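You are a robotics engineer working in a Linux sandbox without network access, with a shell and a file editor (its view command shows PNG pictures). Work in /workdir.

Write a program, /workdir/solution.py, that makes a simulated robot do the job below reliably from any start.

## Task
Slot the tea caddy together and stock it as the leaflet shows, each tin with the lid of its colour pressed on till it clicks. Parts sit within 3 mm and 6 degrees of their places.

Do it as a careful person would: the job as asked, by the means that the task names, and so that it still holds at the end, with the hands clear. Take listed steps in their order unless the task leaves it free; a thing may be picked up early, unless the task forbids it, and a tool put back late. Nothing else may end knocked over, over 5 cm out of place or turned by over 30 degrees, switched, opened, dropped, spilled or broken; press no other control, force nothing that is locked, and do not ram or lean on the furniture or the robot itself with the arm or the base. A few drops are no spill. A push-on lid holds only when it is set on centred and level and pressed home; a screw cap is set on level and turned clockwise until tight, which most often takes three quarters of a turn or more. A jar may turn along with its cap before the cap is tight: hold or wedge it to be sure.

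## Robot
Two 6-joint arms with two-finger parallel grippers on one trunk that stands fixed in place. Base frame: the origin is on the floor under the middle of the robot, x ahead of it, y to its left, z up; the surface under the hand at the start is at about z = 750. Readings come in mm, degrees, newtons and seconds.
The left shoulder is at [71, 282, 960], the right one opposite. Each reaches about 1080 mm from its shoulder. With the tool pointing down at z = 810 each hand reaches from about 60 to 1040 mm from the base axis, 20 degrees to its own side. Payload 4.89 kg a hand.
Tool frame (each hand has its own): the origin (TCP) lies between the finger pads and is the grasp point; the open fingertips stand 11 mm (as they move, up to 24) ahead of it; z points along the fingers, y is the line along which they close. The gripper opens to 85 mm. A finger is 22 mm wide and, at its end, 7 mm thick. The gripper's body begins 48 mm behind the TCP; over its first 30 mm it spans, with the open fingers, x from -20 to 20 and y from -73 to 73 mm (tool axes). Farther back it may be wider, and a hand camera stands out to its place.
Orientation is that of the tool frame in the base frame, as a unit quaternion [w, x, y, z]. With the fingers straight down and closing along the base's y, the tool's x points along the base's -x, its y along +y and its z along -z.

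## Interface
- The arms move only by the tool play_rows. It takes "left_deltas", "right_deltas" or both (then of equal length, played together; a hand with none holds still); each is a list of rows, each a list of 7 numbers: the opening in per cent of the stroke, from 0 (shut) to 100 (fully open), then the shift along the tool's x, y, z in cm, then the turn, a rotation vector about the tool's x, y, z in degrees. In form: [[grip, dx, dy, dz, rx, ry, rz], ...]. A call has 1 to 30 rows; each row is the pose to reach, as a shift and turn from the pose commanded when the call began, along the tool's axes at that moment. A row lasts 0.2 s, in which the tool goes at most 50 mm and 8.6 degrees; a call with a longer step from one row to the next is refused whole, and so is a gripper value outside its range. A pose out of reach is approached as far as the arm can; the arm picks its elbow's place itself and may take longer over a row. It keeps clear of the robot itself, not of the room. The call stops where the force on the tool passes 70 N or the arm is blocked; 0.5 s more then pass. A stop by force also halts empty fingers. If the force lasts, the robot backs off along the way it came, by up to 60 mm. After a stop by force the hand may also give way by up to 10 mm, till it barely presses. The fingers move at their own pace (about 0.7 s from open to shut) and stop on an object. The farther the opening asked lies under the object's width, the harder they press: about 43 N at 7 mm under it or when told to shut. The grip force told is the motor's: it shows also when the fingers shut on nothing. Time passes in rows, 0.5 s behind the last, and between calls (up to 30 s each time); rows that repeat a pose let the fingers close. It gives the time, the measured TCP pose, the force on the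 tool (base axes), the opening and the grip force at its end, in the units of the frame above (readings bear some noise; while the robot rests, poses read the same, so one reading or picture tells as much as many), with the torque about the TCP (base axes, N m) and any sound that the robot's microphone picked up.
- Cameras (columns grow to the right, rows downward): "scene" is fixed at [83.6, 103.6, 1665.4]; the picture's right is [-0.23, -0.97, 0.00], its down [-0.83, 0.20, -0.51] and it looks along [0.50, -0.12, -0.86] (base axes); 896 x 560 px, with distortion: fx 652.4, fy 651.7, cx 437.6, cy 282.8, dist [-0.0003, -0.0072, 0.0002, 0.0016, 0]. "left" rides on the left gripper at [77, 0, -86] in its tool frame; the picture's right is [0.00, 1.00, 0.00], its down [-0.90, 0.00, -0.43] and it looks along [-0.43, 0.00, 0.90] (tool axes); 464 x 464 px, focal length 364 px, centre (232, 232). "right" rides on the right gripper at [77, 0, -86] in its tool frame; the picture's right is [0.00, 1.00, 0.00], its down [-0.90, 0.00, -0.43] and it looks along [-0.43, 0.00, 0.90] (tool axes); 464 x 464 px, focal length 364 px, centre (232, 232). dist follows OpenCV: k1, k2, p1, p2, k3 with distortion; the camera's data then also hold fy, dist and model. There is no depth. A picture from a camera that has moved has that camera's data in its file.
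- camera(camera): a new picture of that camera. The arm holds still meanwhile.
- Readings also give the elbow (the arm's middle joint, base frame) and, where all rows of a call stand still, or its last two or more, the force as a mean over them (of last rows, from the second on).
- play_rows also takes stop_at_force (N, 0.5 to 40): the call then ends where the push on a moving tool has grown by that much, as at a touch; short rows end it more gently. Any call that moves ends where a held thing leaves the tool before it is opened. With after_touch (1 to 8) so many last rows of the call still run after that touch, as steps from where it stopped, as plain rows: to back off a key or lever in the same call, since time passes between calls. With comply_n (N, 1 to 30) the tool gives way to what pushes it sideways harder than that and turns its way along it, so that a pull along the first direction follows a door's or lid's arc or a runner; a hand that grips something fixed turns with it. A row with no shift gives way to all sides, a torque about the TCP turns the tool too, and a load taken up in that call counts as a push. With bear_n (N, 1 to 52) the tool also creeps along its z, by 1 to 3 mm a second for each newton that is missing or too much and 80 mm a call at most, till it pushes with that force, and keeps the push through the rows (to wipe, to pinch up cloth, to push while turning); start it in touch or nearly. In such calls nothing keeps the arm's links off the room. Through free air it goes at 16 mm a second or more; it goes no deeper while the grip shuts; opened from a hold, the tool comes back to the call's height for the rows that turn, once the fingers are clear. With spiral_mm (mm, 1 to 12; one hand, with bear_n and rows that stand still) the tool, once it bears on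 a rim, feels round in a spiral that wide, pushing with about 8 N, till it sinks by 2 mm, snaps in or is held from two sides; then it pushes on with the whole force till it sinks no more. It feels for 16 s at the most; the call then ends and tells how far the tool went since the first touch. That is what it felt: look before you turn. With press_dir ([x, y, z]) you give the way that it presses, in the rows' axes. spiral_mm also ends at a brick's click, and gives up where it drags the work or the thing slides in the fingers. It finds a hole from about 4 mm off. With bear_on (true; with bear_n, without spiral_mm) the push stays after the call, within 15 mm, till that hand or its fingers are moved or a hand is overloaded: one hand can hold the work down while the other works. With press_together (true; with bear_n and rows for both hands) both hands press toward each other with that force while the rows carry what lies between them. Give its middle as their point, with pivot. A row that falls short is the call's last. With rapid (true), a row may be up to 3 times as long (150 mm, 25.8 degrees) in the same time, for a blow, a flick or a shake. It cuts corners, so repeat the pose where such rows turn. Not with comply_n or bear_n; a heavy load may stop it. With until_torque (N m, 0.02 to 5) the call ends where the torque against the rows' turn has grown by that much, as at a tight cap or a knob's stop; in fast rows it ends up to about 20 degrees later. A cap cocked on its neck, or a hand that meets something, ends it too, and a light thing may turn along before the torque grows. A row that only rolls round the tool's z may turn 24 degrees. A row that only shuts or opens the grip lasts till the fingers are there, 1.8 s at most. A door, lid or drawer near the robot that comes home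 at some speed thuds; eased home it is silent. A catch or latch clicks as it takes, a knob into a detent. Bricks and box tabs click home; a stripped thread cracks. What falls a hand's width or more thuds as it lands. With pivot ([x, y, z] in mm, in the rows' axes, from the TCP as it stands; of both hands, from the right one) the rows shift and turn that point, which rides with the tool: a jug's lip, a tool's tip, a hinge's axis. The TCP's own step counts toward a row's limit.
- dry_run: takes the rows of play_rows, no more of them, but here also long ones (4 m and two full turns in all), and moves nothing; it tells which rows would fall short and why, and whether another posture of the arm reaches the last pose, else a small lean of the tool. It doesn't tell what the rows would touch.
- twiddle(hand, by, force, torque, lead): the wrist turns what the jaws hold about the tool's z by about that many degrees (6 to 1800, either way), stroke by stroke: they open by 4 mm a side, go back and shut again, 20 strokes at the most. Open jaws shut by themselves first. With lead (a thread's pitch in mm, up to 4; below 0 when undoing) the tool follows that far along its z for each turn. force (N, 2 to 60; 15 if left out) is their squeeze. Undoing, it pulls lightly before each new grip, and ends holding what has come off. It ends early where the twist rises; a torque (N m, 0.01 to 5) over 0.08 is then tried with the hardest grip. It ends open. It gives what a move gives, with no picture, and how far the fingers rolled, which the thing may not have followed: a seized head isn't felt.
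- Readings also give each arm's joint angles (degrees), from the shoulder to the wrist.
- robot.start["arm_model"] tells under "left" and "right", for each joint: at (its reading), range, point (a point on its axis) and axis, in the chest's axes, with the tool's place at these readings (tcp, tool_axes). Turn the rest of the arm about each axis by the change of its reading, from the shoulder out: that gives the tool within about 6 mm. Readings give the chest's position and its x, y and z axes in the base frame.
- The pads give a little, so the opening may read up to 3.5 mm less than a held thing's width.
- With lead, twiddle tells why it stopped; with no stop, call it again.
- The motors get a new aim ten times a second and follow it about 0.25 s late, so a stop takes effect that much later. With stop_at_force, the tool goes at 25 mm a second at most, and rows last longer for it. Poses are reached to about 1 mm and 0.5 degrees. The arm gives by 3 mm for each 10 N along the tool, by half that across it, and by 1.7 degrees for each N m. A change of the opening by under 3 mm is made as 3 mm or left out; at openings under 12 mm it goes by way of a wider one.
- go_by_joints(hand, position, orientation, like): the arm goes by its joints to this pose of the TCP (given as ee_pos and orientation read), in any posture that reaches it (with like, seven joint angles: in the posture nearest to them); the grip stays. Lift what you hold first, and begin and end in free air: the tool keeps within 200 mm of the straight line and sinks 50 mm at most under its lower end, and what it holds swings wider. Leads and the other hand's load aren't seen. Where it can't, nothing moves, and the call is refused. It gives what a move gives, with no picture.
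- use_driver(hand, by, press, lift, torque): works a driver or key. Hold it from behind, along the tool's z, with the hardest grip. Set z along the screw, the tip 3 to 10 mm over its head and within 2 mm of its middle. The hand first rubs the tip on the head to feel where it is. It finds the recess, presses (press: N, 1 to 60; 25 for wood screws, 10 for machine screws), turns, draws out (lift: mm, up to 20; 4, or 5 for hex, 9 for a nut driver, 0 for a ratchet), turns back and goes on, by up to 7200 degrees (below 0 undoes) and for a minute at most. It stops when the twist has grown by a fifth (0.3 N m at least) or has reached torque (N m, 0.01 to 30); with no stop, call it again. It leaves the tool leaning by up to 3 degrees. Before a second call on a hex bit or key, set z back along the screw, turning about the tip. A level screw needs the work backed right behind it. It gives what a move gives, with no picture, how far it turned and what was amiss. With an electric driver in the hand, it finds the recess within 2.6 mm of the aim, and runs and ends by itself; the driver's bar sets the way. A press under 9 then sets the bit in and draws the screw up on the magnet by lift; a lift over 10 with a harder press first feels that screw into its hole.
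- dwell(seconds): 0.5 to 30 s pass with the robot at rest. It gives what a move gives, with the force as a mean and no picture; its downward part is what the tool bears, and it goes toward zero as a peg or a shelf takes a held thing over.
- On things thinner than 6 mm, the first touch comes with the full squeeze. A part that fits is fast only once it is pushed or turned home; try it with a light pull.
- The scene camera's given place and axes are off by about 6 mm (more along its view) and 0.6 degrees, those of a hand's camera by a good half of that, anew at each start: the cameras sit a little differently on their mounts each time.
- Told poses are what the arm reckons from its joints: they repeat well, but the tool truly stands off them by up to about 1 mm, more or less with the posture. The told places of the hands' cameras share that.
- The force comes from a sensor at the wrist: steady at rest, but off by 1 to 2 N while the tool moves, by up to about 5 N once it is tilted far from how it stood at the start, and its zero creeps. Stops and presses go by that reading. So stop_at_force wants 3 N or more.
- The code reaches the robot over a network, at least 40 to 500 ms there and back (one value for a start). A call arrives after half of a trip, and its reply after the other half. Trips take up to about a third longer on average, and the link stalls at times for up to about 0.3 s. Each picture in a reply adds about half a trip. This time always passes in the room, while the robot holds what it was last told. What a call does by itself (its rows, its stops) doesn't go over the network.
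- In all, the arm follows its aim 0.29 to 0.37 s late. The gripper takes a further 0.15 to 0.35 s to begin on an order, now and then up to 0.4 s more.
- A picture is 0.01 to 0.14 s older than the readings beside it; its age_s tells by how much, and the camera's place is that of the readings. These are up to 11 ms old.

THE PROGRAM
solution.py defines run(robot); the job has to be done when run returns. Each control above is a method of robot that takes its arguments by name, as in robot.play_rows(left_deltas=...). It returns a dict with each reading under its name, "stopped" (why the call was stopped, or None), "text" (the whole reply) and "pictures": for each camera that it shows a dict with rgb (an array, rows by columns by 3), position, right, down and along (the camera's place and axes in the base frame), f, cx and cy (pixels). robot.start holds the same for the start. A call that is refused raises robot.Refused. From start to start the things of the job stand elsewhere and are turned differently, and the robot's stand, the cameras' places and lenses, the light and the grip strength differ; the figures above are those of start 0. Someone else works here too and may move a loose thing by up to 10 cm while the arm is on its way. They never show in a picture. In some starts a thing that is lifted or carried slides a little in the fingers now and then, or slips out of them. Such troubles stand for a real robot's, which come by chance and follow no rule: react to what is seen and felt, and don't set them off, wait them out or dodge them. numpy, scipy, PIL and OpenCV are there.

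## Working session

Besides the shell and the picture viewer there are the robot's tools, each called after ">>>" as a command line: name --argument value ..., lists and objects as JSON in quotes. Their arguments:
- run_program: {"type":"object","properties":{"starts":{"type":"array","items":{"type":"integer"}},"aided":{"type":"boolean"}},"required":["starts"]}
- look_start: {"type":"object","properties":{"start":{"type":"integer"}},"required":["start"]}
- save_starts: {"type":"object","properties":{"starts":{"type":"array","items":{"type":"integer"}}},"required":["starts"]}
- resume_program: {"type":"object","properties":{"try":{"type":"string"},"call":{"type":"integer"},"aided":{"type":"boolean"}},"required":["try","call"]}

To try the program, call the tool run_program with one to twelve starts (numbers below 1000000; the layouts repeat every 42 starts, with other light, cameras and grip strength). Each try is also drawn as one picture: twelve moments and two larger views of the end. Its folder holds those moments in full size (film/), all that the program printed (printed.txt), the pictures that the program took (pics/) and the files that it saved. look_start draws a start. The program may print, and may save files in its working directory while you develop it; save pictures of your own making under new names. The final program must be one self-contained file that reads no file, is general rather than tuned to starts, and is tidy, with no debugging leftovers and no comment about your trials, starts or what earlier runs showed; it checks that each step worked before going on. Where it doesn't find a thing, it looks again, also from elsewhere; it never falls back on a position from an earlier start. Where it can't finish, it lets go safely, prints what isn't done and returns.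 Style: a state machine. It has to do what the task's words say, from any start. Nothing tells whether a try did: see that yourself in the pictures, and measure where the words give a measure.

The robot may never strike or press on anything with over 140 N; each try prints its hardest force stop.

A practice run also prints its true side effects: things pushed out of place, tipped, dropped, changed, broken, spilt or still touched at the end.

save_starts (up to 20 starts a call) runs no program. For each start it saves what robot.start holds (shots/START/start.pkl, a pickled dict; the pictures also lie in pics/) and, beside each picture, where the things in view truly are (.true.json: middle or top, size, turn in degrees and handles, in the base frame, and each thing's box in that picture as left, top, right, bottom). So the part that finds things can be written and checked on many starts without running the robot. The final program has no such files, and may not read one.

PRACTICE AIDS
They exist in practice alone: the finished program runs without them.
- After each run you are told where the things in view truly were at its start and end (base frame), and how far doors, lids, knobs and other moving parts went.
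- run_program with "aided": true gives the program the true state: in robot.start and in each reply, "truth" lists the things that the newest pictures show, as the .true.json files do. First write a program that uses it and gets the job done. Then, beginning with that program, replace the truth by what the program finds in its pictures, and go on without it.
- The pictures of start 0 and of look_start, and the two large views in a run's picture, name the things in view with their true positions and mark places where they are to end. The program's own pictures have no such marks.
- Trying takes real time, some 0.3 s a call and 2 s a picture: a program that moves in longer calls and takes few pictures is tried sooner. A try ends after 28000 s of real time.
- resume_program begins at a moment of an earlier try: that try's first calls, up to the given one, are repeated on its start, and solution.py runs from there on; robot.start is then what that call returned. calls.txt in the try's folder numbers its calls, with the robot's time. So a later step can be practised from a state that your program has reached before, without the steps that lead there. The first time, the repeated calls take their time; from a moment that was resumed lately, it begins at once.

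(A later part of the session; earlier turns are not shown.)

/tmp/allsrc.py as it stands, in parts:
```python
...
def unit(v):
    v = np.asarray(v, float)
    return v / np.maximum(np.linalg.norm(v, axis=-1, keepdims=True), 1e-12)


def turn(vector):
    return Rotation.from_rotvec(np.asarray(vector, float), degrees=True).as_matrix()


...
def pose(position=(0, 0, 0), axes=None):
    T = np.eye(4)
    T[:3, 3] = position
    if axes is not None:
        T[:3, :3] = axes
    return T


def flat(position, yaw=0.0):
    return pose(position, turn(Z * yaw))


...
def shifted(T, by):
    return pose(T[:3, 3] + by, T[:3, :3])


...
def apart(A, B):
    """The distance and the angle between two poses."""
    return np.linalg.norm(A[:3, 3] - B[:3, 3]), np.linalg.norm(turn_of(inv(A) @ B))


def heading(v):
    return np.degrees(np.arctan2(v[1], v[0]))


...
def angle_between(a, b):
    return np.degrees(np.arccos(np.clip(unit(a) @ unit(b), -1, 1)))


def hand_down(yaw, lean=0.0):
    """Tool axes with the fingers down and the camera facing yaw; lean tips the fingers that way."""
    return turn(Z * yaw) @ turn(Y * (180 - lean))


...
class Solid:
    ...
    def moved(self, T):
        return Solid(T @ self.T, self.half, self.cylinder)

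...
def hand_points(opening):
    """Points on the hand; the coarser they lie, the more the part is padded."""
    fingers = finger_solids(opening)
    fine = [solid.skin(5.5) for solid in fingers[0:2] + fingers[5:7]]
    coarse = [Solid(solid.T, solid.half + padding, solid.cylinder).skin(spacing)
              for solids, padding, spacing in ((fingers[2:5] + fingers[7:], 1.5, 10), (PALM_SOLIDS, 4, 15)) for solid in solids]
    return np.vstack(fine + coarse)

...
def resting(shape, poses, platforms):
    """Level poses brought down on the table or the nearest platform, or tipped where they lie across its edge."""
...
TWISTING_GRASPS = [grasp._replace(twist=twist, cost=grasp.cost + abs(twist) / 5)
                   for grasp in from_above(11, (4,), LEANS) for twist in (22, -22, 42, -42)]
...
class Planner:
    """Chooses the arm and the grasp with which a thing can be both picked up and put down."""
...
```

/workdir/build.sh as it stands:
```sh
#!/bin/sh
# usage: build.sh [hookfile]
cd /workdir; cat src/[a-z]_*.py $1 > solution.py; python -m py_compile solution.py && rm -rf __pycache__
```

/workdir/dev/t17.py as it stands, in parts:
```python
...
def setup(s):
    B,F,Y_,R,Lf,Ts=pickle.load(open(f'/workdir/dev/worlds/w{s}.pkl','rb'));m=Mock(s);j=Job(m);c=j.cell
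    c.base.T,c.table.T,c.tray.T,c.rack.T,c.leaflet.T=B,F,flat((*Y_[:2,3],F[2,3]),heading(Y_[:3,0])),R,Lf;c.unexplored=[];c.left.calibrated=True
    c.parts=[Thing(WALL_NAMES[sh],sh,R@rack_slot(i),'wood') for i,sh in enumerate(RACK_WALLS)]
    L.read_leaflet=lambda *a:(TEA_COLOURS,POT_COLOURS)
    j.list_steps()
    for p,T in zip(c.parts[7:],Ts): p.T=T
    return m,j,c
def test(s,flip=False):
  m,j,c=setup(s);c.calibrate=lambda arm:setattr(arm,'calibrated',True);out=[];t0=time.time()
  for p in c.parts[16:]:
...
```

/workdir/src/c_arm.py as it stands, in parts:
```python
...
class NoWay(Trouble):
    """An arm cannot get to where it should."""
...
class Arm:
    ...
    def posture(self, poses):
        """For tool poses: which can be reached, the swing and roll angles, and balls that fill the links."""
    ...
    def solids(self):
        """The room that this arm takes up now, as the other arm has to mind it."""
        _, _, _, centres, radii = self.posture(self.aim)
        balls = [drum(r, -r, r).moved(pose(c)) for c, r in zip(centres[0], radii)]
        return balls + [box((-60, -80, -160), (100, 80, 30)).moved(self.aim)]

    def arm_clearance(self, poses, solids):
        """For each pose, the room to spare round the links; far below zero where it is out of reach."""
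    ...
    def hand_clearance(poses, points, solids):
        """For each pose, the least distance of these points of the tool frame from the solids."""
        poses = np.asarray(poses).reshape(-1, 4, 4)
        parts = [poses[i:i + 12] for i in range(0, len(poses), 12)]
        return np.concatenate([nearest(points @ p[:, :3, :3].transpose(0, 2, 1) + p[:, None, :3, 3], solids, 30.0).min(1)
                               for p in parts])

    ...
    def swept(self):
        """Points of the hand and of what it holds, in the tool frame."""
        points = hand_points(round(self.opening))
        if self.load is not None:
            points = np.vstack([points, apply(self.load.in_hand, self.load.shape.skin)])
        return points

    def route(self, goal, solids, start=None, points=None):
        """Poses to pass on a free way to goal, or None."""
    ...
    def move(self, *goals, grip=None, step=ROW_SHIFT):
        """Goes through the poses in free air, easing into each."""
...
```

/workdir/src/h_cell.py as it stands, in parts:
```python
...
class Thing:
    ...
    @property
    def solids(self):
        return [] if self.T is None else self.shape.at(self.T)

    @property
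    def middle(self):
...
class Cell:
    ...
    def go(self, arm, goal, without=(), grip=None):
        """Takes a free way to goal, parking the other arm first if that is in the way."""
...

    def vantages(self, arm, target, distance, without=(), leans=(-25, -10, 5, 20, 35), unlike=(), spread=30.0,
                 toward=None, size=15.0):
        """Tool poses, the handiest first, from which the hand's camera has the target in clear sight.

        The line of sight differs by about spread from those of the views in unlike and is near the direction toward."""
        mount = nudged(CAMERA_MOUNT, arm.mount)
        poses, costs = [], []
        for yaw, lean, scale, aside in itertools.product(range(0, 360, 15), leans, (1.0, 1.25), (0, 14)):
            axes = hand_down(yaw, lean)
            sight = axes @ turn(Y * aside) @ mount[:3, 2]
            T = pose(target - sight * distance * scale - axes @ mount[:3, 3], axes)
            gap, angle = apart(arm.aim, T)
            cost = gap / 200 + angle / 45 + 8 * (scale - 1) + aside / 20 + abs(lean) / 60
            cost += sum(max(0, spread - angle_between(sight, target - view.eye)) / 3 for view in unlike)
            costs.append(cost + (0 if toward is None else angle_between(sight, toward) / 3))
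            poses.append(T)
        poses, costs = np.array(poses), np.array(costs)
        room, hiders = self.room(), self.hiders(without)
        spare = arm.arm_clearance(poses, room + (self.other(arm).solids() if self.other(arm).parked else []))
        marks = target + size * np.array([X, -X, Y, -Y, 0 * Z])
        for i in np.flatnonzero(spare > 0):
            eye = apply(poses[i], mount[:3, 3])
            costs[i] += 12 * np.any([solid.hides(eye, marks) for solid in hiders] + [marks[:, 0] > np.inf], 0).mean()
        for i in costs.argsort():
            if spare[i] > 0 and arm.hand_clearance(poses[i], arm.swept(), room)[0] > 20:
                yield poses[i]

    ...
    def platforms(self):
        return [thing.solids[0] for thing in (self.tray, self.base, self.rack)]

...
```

```bash
cd /workdir; python - <<'E'
def sub(f,a,b):
    s=open(f).read(); assert s.count(a)>=1,(f,a); open(f,'w').write(s.replace(a,b,1))
f='src/h_cell.py'
s=open(f).read();i=s.index('    def go(');k=s.index('    def vantages(')
s=s[:i]+'''    def go(self, arm, goal, grip=None):
        """Takes a free way to goal, parking the other arm first, and elsewhere if it is still in the way."""
        other = self.other(arm)
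        if self.table.T is not None and not other.parked:
            self.park(other)
        way = arm.route(goal, self.room() + other.solids())
        if way is None and self.table.T is not None and arm.route(goal, self.room()):
            self.park(other, clear_of=goal)
            way = arm.route(goal, self.room() + other.solids())
        if way is None:
            raise NoWay(f"the {arm.hand} arm finds no free way")
        arm.parked = False
        arm.move(*way, grip=grip)

    def park(self, arm, clear_of=None):
        """Draws an arm back to its own side; with clear_of, well away from the other arm at that pose."""
        room, other = self.room(), self.other(arm)
        for height, bearing, radius in itertools.product((1120, 1250), (40, 25, 10, 0, -15, -30, 65, 90), (300, 380)):
            way = turn(Z * arm.side * bearing) @ X
            goal = pose(arm.shoulder * (1, 1, 0) + radius * way + height * Z, hand_down(heading(way)))
            if arm.arm_clearance(goal, room)[0] < 15 or arm.hand_clearance(goal, arm.swept(), room)[0] < 25:
                continue
            if clear_of is not None and other.arm_clearance(clear_of, arm.solids(goal))[0] < 20:
                continue
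            path = arm.route(goal, room + other.solids())
            if path:
                arm.move(*path)
                break
        arm.parked = True

'''+s[k:]
open(f,'w').write(s)
f='src/c_arm.py'
sub(f,'''    def solids(self):
        """The room that this arm takes up now, as the other arm has to mind it."""
        _, _, _, centres, radii = self.posture(self.aim)
''','''    def solids(self, T=None):
        """The room that this arm takes up, now or at T, as the other arm has to mind it."""
        T = self.aim if T is None else T
        _, _, _, centres, radii = self.posture(T)
''')
sub(f,"(100, 80, 30)).moved(self.aim)]","(100, 80, 30)).moved(T)]")
sub('dev/t17.py',"    for p,T in zip(c.parts[7:],Ts): p.T=T\n","""    for p,T in zip(c.parts[7:],Ts):
        up=T[:3,np.abs(T[2,:3]).argmax()];up=up*np.sign(up[2]);lv=pose(T[:3,3],turn(unit(np.cross(up,Z))*angle_between(up,Z))@T[:3,:3]);r=resting(p.shape,lv,c.platforms())[0]
        p.T=r if apart(r,lv)[1]<.1 and abs(r[2,3]-lv[2,3])<5 and up[2]>.98 else T
""")
E
cd dev; cat > t24.py <<'E'
from t17 import *
test(12);test(19)
m,j,c=setup(19);th=[p for p in c.parts if p.name=='brown name clip'][0]
for st in j.steps[:8]: st.thing.T=st.goal;st.done=True
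P=Planner(c,th)
for arm in c.arms:
  for g in TWISTING_GRASPS:
    for t in P.turns:
        T=th.T@t@flat((0,0,0),g.twist)@g.tool
        o=[int(arm.arm_clearance(U,P.room)[0]) for U in (T,T@pose(-75*Z),shifted(T,100*Z))]
        if o[0]>-1000: print(arm.hand,round(angle_between(T[:3,2],-Z)),round(heading(T[:3,2])),o,round(arm.hand_clearance(T,hand_points(48),P.room)[0],1))
E
python t24.py
```

```text
12 whclR:29/38 brcl*:7/44 blclR:11/15 grtiR:7 retiR:13/29 grliR:11/10 whpoR:9/18 blpoR:12/28 35
19 whcl*R:17/35 brcl*R:24/38 grtiR:7 grliR:11/15 whpoR:13/24 brpoR:12/28 28
right 38 -16 [13, 50, 50] 1.9
right 38 -16 [13, 50, 50] 6.6
right 48 -16 [-32, 7, 50] 1.6
right 48 -16 [-32, 7, 50] 5.7
```

```bash
cd /workdir; ./build.sh dev/hook.py
```

```text
(no output)
```

>>> run_program --starts '[12,19,20]'

```text
start 12: the program ran to its end; ended at 1676 s after 603 calls; force stops 0; side effects: none; picture: runs/015_start12/film.png
truly, at the start (base frame, mm): caddy base middle [477.0, -41.0, 760.0], turned -38.0 degrees; short wall middle [641.0, 123.0, 785.0], turned 41.0 degrees; short wall middle [663.0, 97.0, 785.0], turned 41.0 degrees; short wall middle [686.0, 71.0, 785.0], turned 41.0 degrees; short wall middle [708.0, 45.0, 785.0], turned 41.0 degrees; long wall middle [619.0, 149.0, 780.0], turned 41.0 degrees; long wall middle [597.0, 174.0, 780.0], turned 41.0 degrees; tall wall middle [575.0, 200.0, 810.0], turned 41.0 degrees; green tea tin middle [725.0, -209.0, 793.0], turned -45.0 degrees; red tea tin middle [917.0, -194.0, 790.0], turned -54.0 degrees; yellow tea tin middle [899.0, -63.0, 787.0], turned 104.0 degrees; white pot middle [842.0, -133.0, 798.0], turned 146.0 degrees; white name clip middle [849.0, -243.0, 766.0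], turned 21.0 degrees; brown pot middle [654.0, -141.0, 800.0], turned 38.0 degrees; brown name clip middle [530.0, -283.0, 755.0], turned 98.0 degrees; blue pot middle [848.0, -326.0, 794.0], turned 149.0 degrees
truly, at the end (base frame, mm): caddy base middle [465.0, -17.0, 760.0], turned -27.0 degrees; short wall middle [555.0, -62.0, 787.0], turned 63.0 degrees; short wall middle [494.0, -32.0, 787.0], turned 63.0 degrees; short wall middle [434.0, -2.0, 787.0], turned 63.0 degrees; short wall middle [373.0, 29.0, 787.0], turned 63.0 degrees; long wall middle [434.0, -78.0, 792.0], turned -27.0 degrees; long wall middle [464.0, -17.0, 792.0], turned -26.0 degrees; tall wall middle [495.0, 44.0, 822.0], turned -26.0 degrees; green tea tin middle [816.0, -90.0, 776.0], turned -41.0 degrees; red tea tin middle [910.0, -199.0, 787.0], turned -57.0 degrees; yellow tea tin middle [899.0, -63.0, 787.0], turned 104.0 degrees; white pot middle [844.0, -139.0, 794.0], turned 126.0 degrees; white name clip middle [372.0, -48.0, 808.0], turned -27.0 degrees; brown pot middle [811.0, 90.0, 775.0], turned -136.0 degrees; brown name clip middle [530.0, -284.0, 755.0], turned 99.0 degrees; blue pot middle [848.0, -326.0, 794.0], turned 149.0 degrees
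The left hand could not be taken clear: row 1 steps farther than a row can; nothing moved.
Not done: white name clip, brown name clip, blue name clip, green tin, red tin, yellow tin, green lid, red lid, yellow lid, white pot, brown pot, blue pot (the white name clip is no longer where it was).
603 calls survey@18 replan@204 replan@212 replan@220 put_back@220 survey@253 recover@278 recover@290 survey@297 survey@315 recover@339 recover@355 survey@356 survey@378

start 19: the program ran to its end; ended at 847 s after 358 calls; force stops 0; side effects: none; picture: runs/015_start19/film.png
truly, at the start (base frame, mm): caddy base middle [501.0, -3.0, 760.0], turned -44.0 degrees; short wall middle [679.0, 156.0, 785.0], turned 45.0 degrees; short wall middle [703.0, 132.0, 785.0], turned 45.0 degrees; short wall middle [727.0, 107.0, 785.0], turned 45.0 degrees; short wall middle [751.0, 83.0, 785.0], turned 45.0 degrees; long wall middle [655.0, 180.0, 780.0], turned 45.0 degrees; long wall middle [631.0, 204.0, 780.0], turned 45.0 degrees; tall wall middle [607.0, 228.0, 810.0], turned 45.0 degrees; green tea tin middle [760.0, -173.0, 793.0], turned -45.0 degrees; red tea tin middle [820.0, -233.0, 793.0], turned -45.0 degrees; yellow tea tin middle [728.0, -92.0, 793.0], turned 19.0 degrees; white pot middle [940.0, -194.0, 798.0], turned -15.0 degrees; white name clip middle [676.0, -359.0, 755.0], turned 149.0 degrees; brown pot middle [892.0, -270.0, 794.0], turned 80.0 degrees; brown name clip middle [1021.0, -85.0, 760.0], turned 123.0 degrees; blue pot middle [880.0, 7.0, 794.0], turned -2.0 degrees
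truly, at the end (base frame, mm): caddy base middle [501.0, -3.0, 760.0], turned -44.0 degrees; short wall middle [575.0, -74.0, 787.0], turned 46.0 degrees; short wall middle [526.0, -27.0, 787.0], turned 46.0 degrees; short wall middle [477.0, 21.0, 787.0], turned 46.0 degrees; short wall middle [428.0, 68.0, 787.0], turned 46.0 degrees; long wall middle [454.0, -52.0, 792.0], turned 136.0 degrees; long wall middle [502.0, -3.0, 792.0], turned -44.0 degrees; tall wall middle [548.0, 46.0, 822.0], turned -44.0 degrees; green tea tin middle [760.0, -173.0, 793.0], turned -45.0 degrees; red tea tin middle [820.0, -233.0, 793.0], turned -45.0 degrees; yellow tea tin middle [728.0, -92.0, 793.0], turned 19.0 degrees; white pot middle [940.0, -194.0, 798.0], turned -15.0 degrees; white name clip middle [676.0, -359.0, 755.0], turned 149.0 degrees; brown pot middle [892.0, -270.0, 794.0], turned 80.0 degrees; brown name clip middle [1021.0, -85.0, 760.0], turned 123.0 degrees; blue pot middle [880.0, 7.0, 794.0], turned -2.0 degrees
Not done: white name clip, brown name clip, blue name clip, green tin, red tin, yellow tin, green lid, red lid, yellow lid, white pot, brown pot, blue pot (the white name clip is no longer where it was).
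358 calls survey@18 recover@201 recover@217 recover@233 recover@249 recover@261 recover@273 recover@289 recover@301 recover@315 recover@329 recover@341 recover@353

start 20: the program ran to its end; ended at 1669 s after 620 calls; force stops 0; side effects: none; picture: runs/015_start20/film.png
truly, at the start (base frame, mm): caddy base middle [346.0, 359.0, 760.0], turned -3.0 degrees; short wall middle [370.0, 590.0, 785.0], turned 90.0 degrees; short wall middle [404.0, 590.0, 785.0], turned 90.0 degrees; short wall middle [438.0, 590.0, 785.0], turned 90.0 degrees; short wall middle [472.0, 590.0, 785.0], turned 90.0 degrees; long wall middle [336.0, 590.0, 780.0], turned 90.0 degrees; long wall middle [302.0, 590.0, 780.0], turned 90.0 degrees; tall wall middle [268.0, 590.0, 810.0], turned 90.0 degrees; green tea tin middle [660.0, 415.0, 793.0], turned 0.0 degrees; red tea tin middle [786.0, 353.0, 793.0], turned -65.0 degrees; yellow tea tin middle [582.0, 322.0, 793.0], turned -135.0 degrees; white pot middle [629.0, 635.0, 794.0], turned -174.0 degrees; white name clip middle [827.0, 230.0, 760.0], turned 155.0 degrees; brown pot middle [666.0, 556.0, 797.0], turned 94.0 degrees; brown name clip middle [489.0, 229.0, 760.0], turned 43.0 degrees; blue pot middle [583.0, 524.0, 800.0], turned -123.0 degrees
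truly, at the end (base frame, mm): caddy base middle [346.0, 359.0, 760.0], turned -3.0 degrees; short wall middle [370.0, 590.0, 785.0], turned 90.0 degrees; short wall middle [404.0, 590.0, 785.0], turned 90.0 degrees; short wall middle [312.0, 361.0, 787.0], turned 87.0 degrees; short wall middle [244.0, 364.0, 787.0], turned 87.0 degrees; long wall middle [336.0, 590.0, 780.0], turned 90.0 degrees; long wall middle [302.0, 590.0, 780.0], turned 90.0 degrees; tall wall middle [268.0, 590.0, 810.0], turned 90.0 degrees; green tea tin middle [660.0, 415.0, 793.0], turned 0.0 degrees; red tea tin middle [786.0, 353.0, 793.0], turned -65.0 degrees; yellow tea tin middle [582.0, 322.0, 793.0], turned -135.0 degrees; white pot middle [629.0, 635.0, 794.0], turned -174.0 degrees; white name clip middle [827.0, 230.0, 760.0], turned 155.0 degrees; brown pot middle [666.0, 556.0, 797.0], turned 94.0 degrees; brown name clip middle [489.0, 229.0, 760.0], turned 43.0 degrees; blue pot middle [583.0, 524.0, 800.0], turned -123.0 degrees
Not done: short wall, short wall, short wall, long wall, long wall, tall wall, white name clip, brown name clip, blue name clip, green tin, red tin, yellow tin, green lid, red lid, yellow lid, white pot, brown pot, blue pot (the base is not to be found).
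620 calls survey@18 put_back@75 put_back@117 put_back@159 put_back@201 replan@203 put_back@245 replan@261 press@277 press@289 press@301 recover@364 recover@375 recover@385
```

```bash
cd /workdir; grep -v "^   find" runs/015_start20/log.txt | sed -n 4,75p | cut -c1-170
```

```text
sight short wall call 40 pic 20 t 103 
   fit short wall 1  0.92 [0.2, 0.1]
   plan left final 9.3 lean 28 open 16.0
   fit short wall 1  0.93 [0.7, 0.5]
   fit short wall 2  0.91 [0.5, 0.4]
   fit_held [0.2, 0.9, 0.2]
   STOP 53 None []
   STOP 56 None []
   fit_held [0.0, 0.1, -0.1]
   STOP 67 None []
   STOP 70 None []
put_back short wall call 75 pic 24 t 222 
   fit_held [0.1, 0.2, 0.1]
   feel 6 True -0.8 [0.2, -0.1, 0.1]
sight short wall call 82 pic 25 t 240 
   fit short wall 1  0.91 [0.4, 0.4]
   plan left final 9.3 lean 28 open 16.0
   fit short wall 1  0.91 [0.9, 0.7]
   fit short wall 2  0.92 [0.3, 0.3]
   fit_held [0.2, 0.7, 0.1]
   STOP 95 None []
   STOP 98 None []
   fit_held [0.1, 0.1, 0.0]
   STOP 109 None []
   STOP 112 None []
put_back short wall call 117 pic 29 t 350 
   fit_held [0.1, -0.0, -0.1]
   feel 6 True -0.5 [0.1, -0.2, 0.3]
sight short wall call 124 pic 30 t 368 
   fit short wall 1  0.9 [0.3, 0.6]
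   plan left final 9.3 lean 28 open 16.0
   fit short wall 1  0.95 [0.8, 0.6]
   fit short wall 2  0.92 [0.4, 0.5]
   fit_held [0.4, 0.0, -0.1]
   STOP 137 None []
   STOP 140 None []
   fit_held [0.0, 0.0, -0.0]
   STOP 151 None []
   STOP 154 None []
put_back short wall call 159 pic 34 t 478 
   fit_held [0.0, 0.2, 0.1]
   feel 6 True -0.5 [0.3, 0.2, 0.2]
sight short wall call 166 pic 35 t 496 
   fit short wall 1  0.9 [0.4, 0.5]
   plan left final 9.3 lean 28 open 16.0
   fit short wall 1  0.94 [0.9, 0.5]
   fit short wall 2  0.91 [0.7, 0.3]
   fit_held [-0.1, 0.6, 0.2]
   STOP 179 None []
   STOP 182 None []
   fit_held [0.0, -0.0, -0.0]
   STOP 193 None []
   STOP 196 None []
put_back short wall call 201 pic 39 t 606 
   fit_held [2.4, 5.1, 0.5]
replan short wall call 203 pic 40 t 613 
   fit_held [-0.0, -0.0, -0.0]
   feel 6 True -1.0 [-0.1, -0.2, -0.3]
sight short wall call 210 pic 41 t 626 
   fit short wall 1  0.93 [0.7, 0.3]
   plan left final 9.3 lean 28 open 16.0
   fit short wall 1  0.93 [0.6, 0.4]
   fit short wall 2  0.91 [0.4, 0.3]
   fit_held [0.5, 0.5, -0.2]
   STOP 223 None []
   STOP 226 None []
   fit_held [0.0, -0.1, -0.0]
   STOP 237 None []
   STOP 240 None []
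put_back short wall call 245 pic 45 t 736 
   fit_held [0.0, 0.1, 0.1]
   feel 6 True -0.6 [-0.2, 0.1, -0.2]
```

```bash
cd /workdir; awk '/^sight white name/{f=1} f' runs/015_start12/log.txt | sed -n 1,75p | cut -c1-170; echo =====;  awk '/^sight white name/{f=1} f' runs/015_start19/log.txt | sed -n 1,22p | cut -c1-170
```

```text
sight white name clip call 172 pic 50 t 344 
   fit white name clip 1  0.98 [0.3, 0.4]
   slot 0 None
   slot 21.0 0.005
   calibrate right [0.9, -0.4, -3.8, -0.4, -0.9, 1.2] [-0.5, 1.9, 0.0]
   plan right final 28.6 lean 38 open 22.0
   fit white name clip 1  0.93 [2.6, 2.0]
   fit white name clip 1  0.93 [2.6, 2.0]
   fit_held [-0.0, -0.3, 0.5]
   follow base False [0.0, 0.0]
   relocate base [0.7, 2.1]
replan white name clip call 204 pic 62 t 410 
   fit_held [0.1, -0.2, 0.1]
   follow base False [0.0, 0.0]
   relocate base [0.0, 0.0]
replan white name clip call 212 pic 66 t 424 
   fit_held [0.2, -0.3, 0.0]
   follow base False [0.0, 0.0]
   relocate base [0.0, 0.0]
replan white name clip call 220 pic 70 t 437 
put_back white name clip call 220 pic 70 t 437 
   fit_held [0.1, -0.6, 0.5]
   feel 6 True 1.7 [1.9, 0.4, 3.0]
sight white name clip call 227 pic 71 t 453 
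   fit white name clip 1  0.98 [2.1, 0.3]
   slot 0 None
   slot 21.0 0.006
   plan right final 20.7 lean 38 open 22.0
   fit white name clip 1  0.94 [2.3, 2.0]
   fit white name clip 1  0.94 [2.3, 2.0]
   fit_held [-0.7, -0.8, -0.8]
   feel 7 True 18.4 [0.8, -0.7, 1.3]
   STOP 245 stopped in row 2 (right hand): it sank and bears again, or is held from two sides; the commanded pose is now the measured one []
   feel 6 True 1.4 [0.8, 0.0, 1.2]
   feel 25 True 1.2 [0.6, 0.3, 2.2]
   follow base True [0.8, 0.1]
   fit white name clip 1  0.83 [7.2, 1.2]
   fit white name clip 2  0.3 [1.9, 2.7]
survey white name clip call 253 pic 76 t 518 the white name clip is not to be found
   find white name clip 3 0.61 ([488.2, 70.1, 6.0], 0)
   find white name clip 4 0.47 ([488.5, 64.1, 6.0], 0)
   find white name clip 5 0.71 ([93.4, 354.9, 30.8], 89)
sight white name clip call 267 pic 81 t 557 
   fit white name clip 1  0.49 [4.3, 17.5]
   fit white name clip 2  0.46 [5.3, 17.3]
   fit white name clip 3  0.33 [4.7, 2.9]
   slot 0 0.239
   slot 21.0 0.009
   plan left STOPOVER 6.8 lean 42 open 51.0
   fit white name clip 1  0.34 [4.8, 3.4]
recover white name clip call 278 pic 85 t 594 the white name clip is no longer where it was
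   feel 25 False 0.0 [2.3, -0.4, -1.1]
sight white name clip call 280 pic 85 t 598 
   fit white name clip 1  0.6 [2.8, 12.2]
   fit white name clip 2  0.47 [6.2, 4.2]
   fit white name clip 3  0.34 [2.8, 8.0]
   slot 0 0.263
   slot 21.0 0.044
   plan left STOPOVER 6.7 lean 54 open 51.0
   fit white name clip 1  0.53 [7.7, 4.5]
recover white name clip call 290 pic 89 t 621 the white name clip is no longer where it was
   feel 25 False -0.1 [3.5, -0.4, -1.5]
sight white name clip call 292 pic 89 t 626 
   fit white name clip 1  0.68 [6.5, 5.2]
   fit white name clip 2  0.41 [4.4, 0.4]
survey white name clip call 297 pic 91 t 636 the white name clip is not to be found
   find white name clip 3 0.61 ([453.3, 327.2, 11.5], 90)
   find white name clip 4 0.53 ([528.9, 75.4, 6.0], 0)
   find white name clip 5 0.58 ([489.9, 64.7, 11.5], 90)
   find white name clip 6 0.51 ([363.9, 304.1, 2.8], 14)
sight white name clip call 310 pic 97 t 671 
   fit white name clip 1  0.48 [10.4, 7.5]
   fit white name clip 2  0.26 [8.0, 4.8]
survey white name clip call 315 pic 99 t 684 the white name clip is not to be found
   find white name clip 3 0.42 ([358.2, 69.3, 11.5], 90)
=====
sight white name clip call 174 pic 50 t 343 
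   fit white name clip 1  0.77 [0.3, 0.1]
   fit white name clip 2  0.7 [0.2, 0.0]
   slot 0 0.165
   slot 21.0 None
   calibrate right [-1.3, 0.5, 5.8, -0.1, 0.0, -0.1] [1.5, -1.9, 16.6]
   plan right STOPOVER 16.6 lean 35 open 51.0
   fit white name clip 1  0.93 [20.4, 0.7]
recover white name clip call 201 pic 59 t 400 the white name clip is no longer where it was
   feel 25 False 1.0 [-0.6, 1.6, -1.9]
sight white name clip call 203 pic 59 t 404 
   fit white name clip 1  0.74 [0.4, 0.1]
   fit white name clip 2  0.72 [0.3, 0.1]
   slot 0 0.171
   slot 21.0 None
   plan right STOPOVER 10.6 lean 35 open 51.0
   fit white name clip 1  0.84 [19.8, 9.3]
recover white name clip call 217 pic 62 t 442 the white name clip is no longer where it was
   feel 25 False 0.9 [-0.8, 1.7, -2.0]
sight white name clip call 219 pic 62 t 446 
   fit white name clip 1  0.73 [0.4, 0.3]
   fit white name clip 2  0.65 [0.2, 0.4]
```

```bash
cd /workdir && ls && wc -l src/* && cat src/a_head.py src/b_solid.py src/c_arm.py
```

```text
build.sh
dev
pics
runs
shots
solution.py
src
start0
    89 src/a_head.py
   111 src/b_solid.py
   253 src/c_arm.py
   287 src/d_view.py
    97 src/e_parts.py
    77 src/f_find.py
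   124 src/g_stock.py
   273 src/h_cell.py
   173 src/i_plan.py
   475 src/z_job.py
  1959 total
"""Assembles and stocks the tea caddy. Lengths are in mm, angles in degrees, forces in N."""
import collections
import functools
import itertools
import re

import cv2
import numpy as np
from scipy import ndimage
from scipy.spatial.transform import Rotation

X, Y, Z = np.eye(3)
HANDS = ("left", "right")


# ---------------------------------------------------------------- poses

def unit(v):
    v = np.asarray(v, float)
    return v / np.maximum(np.linalg.norm(v, axis=-1, keepdims=True), 1e-12)


def turn(vector):
    return Rotation.from_rotvec(np.asarray(vector, float), degrees=True).as_matrix()


def turn_of(matrix):
    return Rotation.from_matrix(matrix[:3, :3]).as_rotvec(degrees=True)


def pose(position=(0, 0, 0), axes=None):
    T = np.eye(4)
    T[:3, 3] = position
    if axes is not None:
        T[:3, :3] = axes
    return T


def flat(position, yaw=0.0):
    return pose(position, turn(Z * yaw))


def inv(T):
    return pose(-T[:3, :3].T @ T[:3, 3], T[:3, :3].T)


def apply(T, points):
    return np.asarray(points, float) @ T[:3, :3].T + T[:3, 3]


def shifted(T, by):
    return pose(T[:3, 3] + by, T[:3, :3])


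def nudged(T, step):
    """T shifted and turned along its own axes by the six numbers of step."""
    return T @ pose(step[:3], turn(step[3:6]))


def stepped(T, step, about):
    """T carried along as the pose about is nudged by step."""
    return nudged(about, step) @ inv(about) @ T


def between(A, B, share):
    return pose(A[:3, 3] + share * (B[:3, 3] - A[:3, 3]), A[:3, :3] @ turn(share * turn_of(inv(A) @ B)))


def apart(A, B):
    """The distance and the angle between two poses."""
    return np.linalg.norm(A[:3, 3] - B[:3, 3]), np.linalg.norm(turn_of(inv(A) @ B))


def heading(v):
    return np.degrees(np.arctan2(v[1], v[0]))


def wrap(angle, period=360.0):
    return (angle + period / 2) % period - period / 2


def angle_between(a, b):
    return np.degrees(np.arccos(np.clip(unit(a) @ unit(b), -1, 1)))


def hand_down(yaw, lean=0.0):
    """Tool axes with the fingers down and the camera facing yaw; lean tips the fingers that way."""
    return turn(Z * yaw) @ turn(Y * (180 - lean))


# ---------------------------------------------------------------- solids

class Solid:
    """A box, or a cylinder about its own z, given by its pose and half sizes."""

    def __init__(self, T, half, cylinder=False):
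        self.T, self.half, self.cylinder = T, np.asarray(half, float), cylinder

    def moved(self, T):
        return Solid(T @ self.T, self.half, self.cylinder)

    def local(self, points):
        return (points - self.T[:3, 3]) @ self.T[:3, :3]

    def distance(self, points):
        q = np.abs(self.local(points))
        if self.cylinder:
            d = np.stack([np.hypot(q[..., 0], q[..., 1]) - self.half[0], q[..., 2] - self.half[2]], -1)
        else:
            d = q - self.half
        return np.linalg.norm(np.maximum(d, 0), axis=-1) + np.minimum(d.max(-1), 0)

    def hides(self, eye, points, grow=0.0):
        """For each point: whether the solid, grown by so much, lies between it and the eye."""
        start, half = self.local(eye), np.maximum(self.half + grow, 0.01)
        way = self.local(points) - start
        way = np.where(np.abs(way) < 1e-9, 1e-9, way)
        one, other = (-half - start) / way, (half - start) / way
        enter, leave = np.minimum(one, other).max(-1), np.maximum(one, other).min(-1)
        if self.cylinder:
            a, b = (way[..., :2] ** 2).sum(-1), way[..., :2] @ start[:2]
            root = np.sqrt(np.maximum(b * b - a * (start[:2] @ start[:2] - half[0] ** 2), 0))
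            enter, leave = np.maximum(enter, (-b - root) / a), np.minimum(leave, (-b + root) / a)
        return (enter < leave) & (enter < 1) & (leave > 0)

    def skin(self, spacing):
        """Points on the surface, at most about spacing apart."""
        steps = [np.linspace(-h, h, max(2, int(np.ceil(2 * h / spacing)) + 1)) for h in self.half]
        grid = np.stack(np.meshgrid(*steps), -1).reshape(-1, 3)
        grid = grid[(np.abs(grid) > self.half - 1e-6).any(1)]
        if self.cylinder:
            grid[:, :2] *= (np.abs(grid[:, :2]).max(1) / np.maximum(np.hypot(*grid[:, :2].T), 1e-9))[:, None]
        return apply(self.T, grid)

    def corners(self):
        return self.skin(self.half[0] / 3 if self.cylinder else np.inf)


def box(low, high):
    low, high = np.array(low, float), np.array(high, float)
    return Solid(pose((low + high) / 2), np.abs(high - low) / 2)


def drum(radius, low, high):
    return Solid(pose((0, 0, (low + high) / 2)), (radius, radius, (high - low) / 2), cylinder=True)


def nearest(points, solids, limit=60.0):
    """The distance of each point from the nearest solid, cut off at limit."""
    found = np.full(points.shape[:-1], limit)
    cloud = points.reshape(-1, 3)
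    low, high = cloud.min(0), cloud.max(0)
    for solid in solids:
        extent = np.abs(solid.T[:3, :3]) @ solid.half + limit
        if (solid.T[:3, 3] + extent > low).all() and (solid.T[:3, 3] - extent < high).all():
            found = np.minimum(found, solid.distance(points))
    return found


# ---------------------------------------------------------------- the gripper

STROKE = 85.0
FINGER_HALF_WIDTH = 11.0
CAMERA_TILT = 25.5
CAMERA_MOUNT = pose((77.0, 0.0, -85.55), turn(-Y * CAMERA_TILT) @ turn(Z * 90))


def fingertip(opening):
    """How far the fingertips stand ahead of the TCP."""
    return np.sqrt(57.15 ** 2 - (opening / 2 - 5) ** 2) - 32.5


def finger_solids(opening):
    """Pads, pad carriers and links of both fingers, in the tool frame."""
    def link(a, b, half_width, half_thickness):
        middle, way = (np.array(a) + b) / 2, np.array(b) - a
        return Solid(pose((0, *middle), turn(X * heading(way))),
                     (half_width, np.linalg.norm(way) / 2 + 3, half_thickness))

    y, tip = opening / 2, fingertip(opening)
    pivot, knuckle = (y + 8.2, tip - 43), (y + 26, tip - 47)
    driver = (np.interp(opening, (0, 52, 85), (57, 62, 63)), np.interp(opening, (0, 52, 85), (-61, -74, -85)))
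    one = [box((-FINGER_HALF_WIDTH, y, tip - 37.5), (FINGER_HALF_WIDTH, y + 7, tip)),
           box((-8, y + 7, tip - 40), (8, y + 13, tip - 5)),
           link(pivot, knuckle, 13.5, 6.5), link(knuckle, driver, 13.5, 6.5), link(pivot, (13.2, -75), 19.5, 6.5)]
    return one + [solid.moved(flat((0, 0, 0), 180)) for solid in one]


PALM_SOLIDS = [box((-20, -25, -64), (20, 25, -48)), box((-20, -43, -97), (20, 43, -64)), drum(38, -160, -97),
               box((-56, -16, -120), (-28, 16, -80)), box((62, -17, -115), (98, 17, -80))]


@functools.lru_cache(maxsize=None)
def hand_points(opening):
    """Points on the hand; the coarser they lie, the more the part is padded."""
    fingers = finger_solids(opening)
    fine = [solid.skin(5.5) for solid in fingers[0:2] + fingers[5:7]]
    coarse = [Solid(solid.T, solid.half + padding, solid.cylinder).skin(spacing)
              for solids, padding, spacing in ((fingers[2:5] + fingers[7:], 1.5, 10), (PALM_SOLIDS, 4, 15)) for solid in solids]
    return np.vstack(fine + coarse)

# ---------------------------------------------------------------- the arms

class Trouble(Exception):
    """A step did not work out; the state machine decides how to go on."""


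class NoWay(Trouble):
    """An arm cannot get to where it should."""


UPPER_ARM, FOREARM, WRIST_SIDE, WRIST_AHEAD, WRIST_TO_TCP = 425.0, 392.2, 134.0, 100.0, 242.0
REACH = (138.0, 803.0)
ROLL_LIMIT = 168.0
ARM_MARGIN = 12.0
ROW_SHIFT, ROW_TURN, CALL_ROWS = 40.0, 7.5, 30


class Arm:
    """One arm: its kinematics, the room that it takes up, and its moves."""

    def __init__(self, robot, hand, readings):
        self.robot, self.hand, self.readings = robot, hand, readings
        self.side = 1 if hand == "left" else -1
        self.shoulder = np.add(readings["chest position"], robot.start["arm_model"][hand]["point"][0])
        self.offsets, self.shift = [], np.zeros(3)
        self.note_offset(robot.start["pictures"][hand])
        self.aim = self.tool
        self.grip = min(self.opening, STROKE)
        self.load, self.heard = None, []
        self.mount = np.zeros(6)
        self.calibrated, self.parked = False, False

    @property
    def reading(self):
        w, x, y, z = self.readings[self.hand + "_orientation"]
        return pose(self.readings[self.hand + "_ee_pos"], Rotation.from_quat([x, y, z, w]).as_matrix())

    @property
    def tool(self):
        """The measured pose, in the frame in which the cameras' pictures are read."""
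        return shifted(self.reading, np.median(self.offsets, 0) + self.shift)

    def note_offset(self, picture):
        self.offsets.append(picture["position"] - apply(self.reading, CAMERA_MOUNT[:3, 3]))

    @property
    def opening(self):
        return self.readings[self.hand + "_opening"]

    @property
    def force(self):
        return np.array(self.readings[self.hand + "_force"])

    def posture(self, poses):
        """For tool poses: which can be reached, the swing and roll angles, and balls that fill the links."""
        poses = np.asarray(poses).reshape(-1, 4, 4)
        x, z = poses[:, :3, 0], poses[:, :3, 2]
        wrist = poses[:, :3, 3] - WRIST_TO_TCP * z - self.shoulder
        radius = np.hypot(wrist[:, 0], wrist[:, 1])
        swing = np.arctan2(wrist[:, 1], wrist[:, 0]) + self.side * np.arcsin(np.minimum(WRIST_SIDE / radius, 1))
        out = np.stack([np.cos(swing), np.sin(swing), 0 * swing], -1)
        left = np.cross(Z, out)
        ahead = unit(np.cross(z, left))
        roll = np.degrees(np.arctan2((x * np.cross(z, ahead)).sum(1), -(x * ahead).sum(1)))
        outward = self.side * left
        second = wrist - WRIST_AHEAD * ahead
        first = second + WRIST_SIDE * outward
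        span = np.linalg.norm(first, axis=1)
        along = np.clip((UPPER_ARM ** 2 - FOREARM ** 2 + span ** 2) / (2 * span), -UPPER_ARM, UPPER_ARM)
        elbow = unit(first) * along[:, None] + np.cross(unit(first), left) * np.sqrt(UPPER_ARM ** 2 - along ** 2)[:, None]
        reachable = ((span > REACH[0]) & (span < REACH[1]) & (np.abs(roll) < ROLL_LIMIT) & (radius > WRIST_SIDE + 45)
                     & (np.abs((z * left).sum(1)) < 0.9) & (np.abs(swing) < np.radians(160)))
        balls = [(0 * elbow, 70)] + [(elbow * s - 138 * outward, 68 if s in (0, 1) else 52) for s in np.linspace(0, 1, 7)]
        balls += [(elbow, 66)] + [(elbow + (first - elbow) * s, 44) for s in np.linspace(0.15, 0.85, 6)]
        balls += [(first + 25 * outward, 52), (first - 50 * outward, 44), (second - 25 * ahead, 50), (second, 50),
                  (wrist - 25 * z, 50), (wrist, 50), (wrist + 60 * z, 44)]
        centres = np.stack([centre for centre, _ in balls], 1) + self.shoulder
        return reachable, np.degrees(swing), roll, centres, np.array([r for _, r in balls], float)

    def solids(self, T=None):
        """The room that this arm takes up, now or at T, as the other arm has to mind it."""
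        T = self.aim if T is None else T
        _, _, _, centres, radii = self.posture(T)
        balls = [drum(r, -r, r).moved(pose(c)) for c, r in zip(centres[0], radii)]
        return balls + [box((-60, -80, -160), (100, 80, 30)).moved(T)]

    def arm_clearance(self, poses, solids):
        """For each pose, the room to spare round the links; far below zero where it is out of reach."""
        poses = np.asarray(poses).reshape(-1, 4, 4)
        reachable, _, _, centres, radii = self.posture(poses)
        spare = (nearest(centres[:, 3:], solids, 130.0) - radii[3:]).min(1)
        marks = np.array([[0, 0, 0], [0, 45, -60], [0, -45, -60], [70, 0, -97], [-25, 0, -100], [0, 0, -150]], float)
        hand = marks @ poses[:, :3, :3].transpose(0, 2, 1) + poses[:, None, :3, 3]
        hand = np.concatenate([hand, centres[:, -3:]], 1)
        gaps = np.linalg.norm(hand[:, :, None] - centres[:, None, :8], axis=-1) - radii[:8] - 40
        return np.where(reachable, np.minimum(spare, gaps.min((1, 2))) - ARM_MARGIN, -1000.0)

    @staticmethod
    def hand_clearance(poses, points, solids):
        """For each pose, the least distance of these points of the tool frame from the solids."""
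        poses = np.asarray(poses).reshape(-1, 4, 4)
        parts = [poses[i:i + 12] for i in range(0, len(poses), 12)]
        return np.concatenate([nearest(points @ p[:, :3, :3].transpose(0, 2, 1) + p[:, None, :3, 3], solids, 30.0).min(1)
                               for p in parts])

    def leg(self, A, B, step=ROW_SHIFT):
        """Poses from A to B, a row apart. The hand swings round the way that the wrist's range allows."""
        _, swing, roll, _, _ = self.posture([A, B])
        _, _, z, w = Rotation.from_matrix(B[:3, :3] @ A[:3, :3].T).as_quat()
        expected = swing[1] - swing[0] + roll[1] - roll[0]
        yaw = expected + wrap(2 * np.degrees(np.arctan2(z, w)) - expected)
        rest = turn_of(A[:3, :3].T @ turn(-Z * yaw) @ B[:3, :3])
        way = B[:3, 3] - A[:3, 3]
        count = int(np.ceil(max(np.linalg.norm(way) / step, np.hypot(yaw, np.linalg.norm(rest)) / ROW_TURN, 1)))
        return [pose(A[:3, 3] + s * way, turn(Z * yaw * s) @ A[:3, :3] @ turn(rest * s))
                for s in np.linspace(0, 1, count + 1)[1:]]

    def swept(self):
        """Points of the hand and of what it holds, in the tool frame."""
        points = hand_points(round(self.opening))
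        if self.load is not None:
            points = np.vstack([points, apply(self.load.in_hand, self.load.shape.skin)])
        return points

    def route(self, goal, solids, start=None, points=None):
        """Poses to pass on a free way to goal, or None."""
        start = self.aim if start is None else start
        points = self.swept() if points is None else points
        ends = np.array([start, goal])
        need_hand = np.minimum(self.hand_clearance(ends, points, solids) - 0.5, 18.0)
        need_arm = min(self.arm_clearance(ends, solids).min() - 1, 0.0)
        if self.arm_clearance(goal, solids)[0] < -ARM_MARGIN / 2:
            return None

        def free(A, B):
            path = np.array([A] + self.leg(A, B, 12.0))
            if np.abs(np.diff(self.posture(path)[2])).max() > 90:
                return False
            if A is start and need_arm < -100:
                path = path[np.argmax(self.posture(path)[0]):]
            if self.arm_clearance(path, solids).min() < max(need_arm, -100):
                return False
            away = np.linalg.norm(path[:, None, :3, 3] - ends[:, :3, 3], axis=-1)
            need = np.minimum((need_hand + 0.15 * np.maximum(away - 70, 0)).min(1), 18.0)
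            return (self.hand_clearance(path, points, solids) >= need).all()

        def exits(T, height):
            rise = max(height - T[2, 3], 0.0)
            inward = unit((self.shoulder - T[:3, 3]) * (1, 1, 0))
            for way in (Z, Z + 0.35 * inward, T[:3, 2] / min(T[2, 2], -0.5), Z + inward, Z - 0.5 * inward):
                yield shifted(T, rise * way)

        if free(start, goal):
            return [goal]
        for height in (900.0, 960.0, 1030.0, 1110.0):
            up = next((T for T in exits(start, height) if free(start, T)), None)
            over = next((T for T in exits(goal, height) if free(T, goal)), None)
            if up is None or over is None:
                continue
            if free(up, over):
                return [up, over, goal]
            for bearing, radius in itertools.product((30, 55, 5), (520, 380)):
                middle = self.shoulder + turn(-Z * self.side * bearing) @ (radius * X)
                middle[2] = height + 40
                first, second = pose(middle, up[:3, :3]), pose(middle, over[:3, :3])
                if free(up, first) and free(first, second) and free(second, over):
                    return [up, first, second, over, goal]
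        return None

    def play(self, poses, grip=None, **options):
        """One call of rows through these poses. Returns why it stopped, or None."""
        self.grip = self.grip if grip is None else min(grip, STROKE)
        steps = [inv(self.aim) @ T for T in poses]
        rows = [[100 * self.grip / STROKE, *map(float, D[:3, 3] / 10), *map(float, turn_of(D))] for D in steps]
        reply = self.robot.play_rows(**{self.hand + "_deltas": rows}, **options)
        self.readings.update(reply)
        self.heard += re.findall(r"heard: (.*)", reply["text"])
        stopped, tool = reply["stopped"], self.tool
        if stopped and "row's line" in stopped:
            line = [between(A, B, s) for A, B in zip([self.aim] + poses, poses) for s in np.linspace(0, 1, 21)]
            self.aim = min(line, key=lambda T: sum(apart(T, tool)))
        else:
            self.aim = tool if stopped else poses[-1]
        return stopped

    def settle(self):
        """In free air the arm stands where it was sent; if it does not, go on from where it is."""
        gap, angle = apart(self.aim, self.tool)
        if gap > 1.6 or angle > 0.8:
            self.play([self.aim] * 2)
            gap, angle = apart(self.aim, self.tool)
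            if gap > 1.6 or angle > 0.8:
                self.aim = self.tool

    def move(self, *goals, grip=None, step=ROW_SHIFT):
        """Goes through the poses in free air, easing into each."""
        for _ in range(2):
            path = []
            for A, B in zip((self.aim,) + goals, goals):
                if max(apart(A, B)) > 0.05 or B is goals[-1]:
                    leg = self.leg(A, B, step)
                    path += leg[:-1] + [between(([A] + leg)[-2], B, 0.7), B]
            while path:
                count = min(len(path), CALL_ROWS)
                while np.abs(np.cumsum([apart(A, B)[1] for A, B in zip([self.aim] + path, path[:count])]))[-1] > 170:
                    count -= 1
                stopped = self.play(path[:count], grip)
                path = path[count:]
                self.check_load()
                if stopped:
                    raise Trouble(f"the {self.hand} arm {stopped}")
            self.settle()
            if apart(self.aim, goals[-1])[0] < 0.01:
                return
            goals = goals[-1:]
        if apart(self.tool, goals[-1])[0] > 3:
            raise Trouble(f"the {self.hand} arm fell short of its goal")

    def holds(self, width):
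        """Whether the fingers have stopped on something of about that width."""
        return width - min(6.0, 0.6 * width) < self.opening < width + 3

    def check_load(self):
        if self.load is not None and not self.holds(self.load.width):
            raise Trouble(f"the {self.load.name} slipped out of the fingers")

        self.play([self.aim], opening)

    def feel(self, *goals, force, step):
        """Goes through the poses until the push has grown by force. Returns whether it touched."""
        path, touched = [T for A, B in zip((self.aim,) + goals, goals) for T in self.leg(A, B, step)], False
        while path and not touched:
            touched, path = bool(self.play(path[:CALL_ROWS], stop_at_force=force)), path[CALL_ROWS:]
            self.check_load()
        return touched

    def grope(self, radius):
        """Bears down lightly and feels round in a spiral until what is held sinks in."""
        down = self.aim[:3, :3].T @ -Z
        self.play([self.aim] * 2, bear_n=10, spiral_mm=radius, press_dir=[float(v) for v in down])
        self.aim = self.tool
        self.check_load()

    def picture(self):
        picture = self.robot.camera(camera=self.hand)["pictures"][self.hand]
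        self.note_offset(picture)
        view = View({**picture, "position": picture["position"] + self.shift}, self)
        if apart(self.aim, view.tool)[0] < 1.6:
            self.aim = between(self.aim, view.tool, 0.3)
        return view
```

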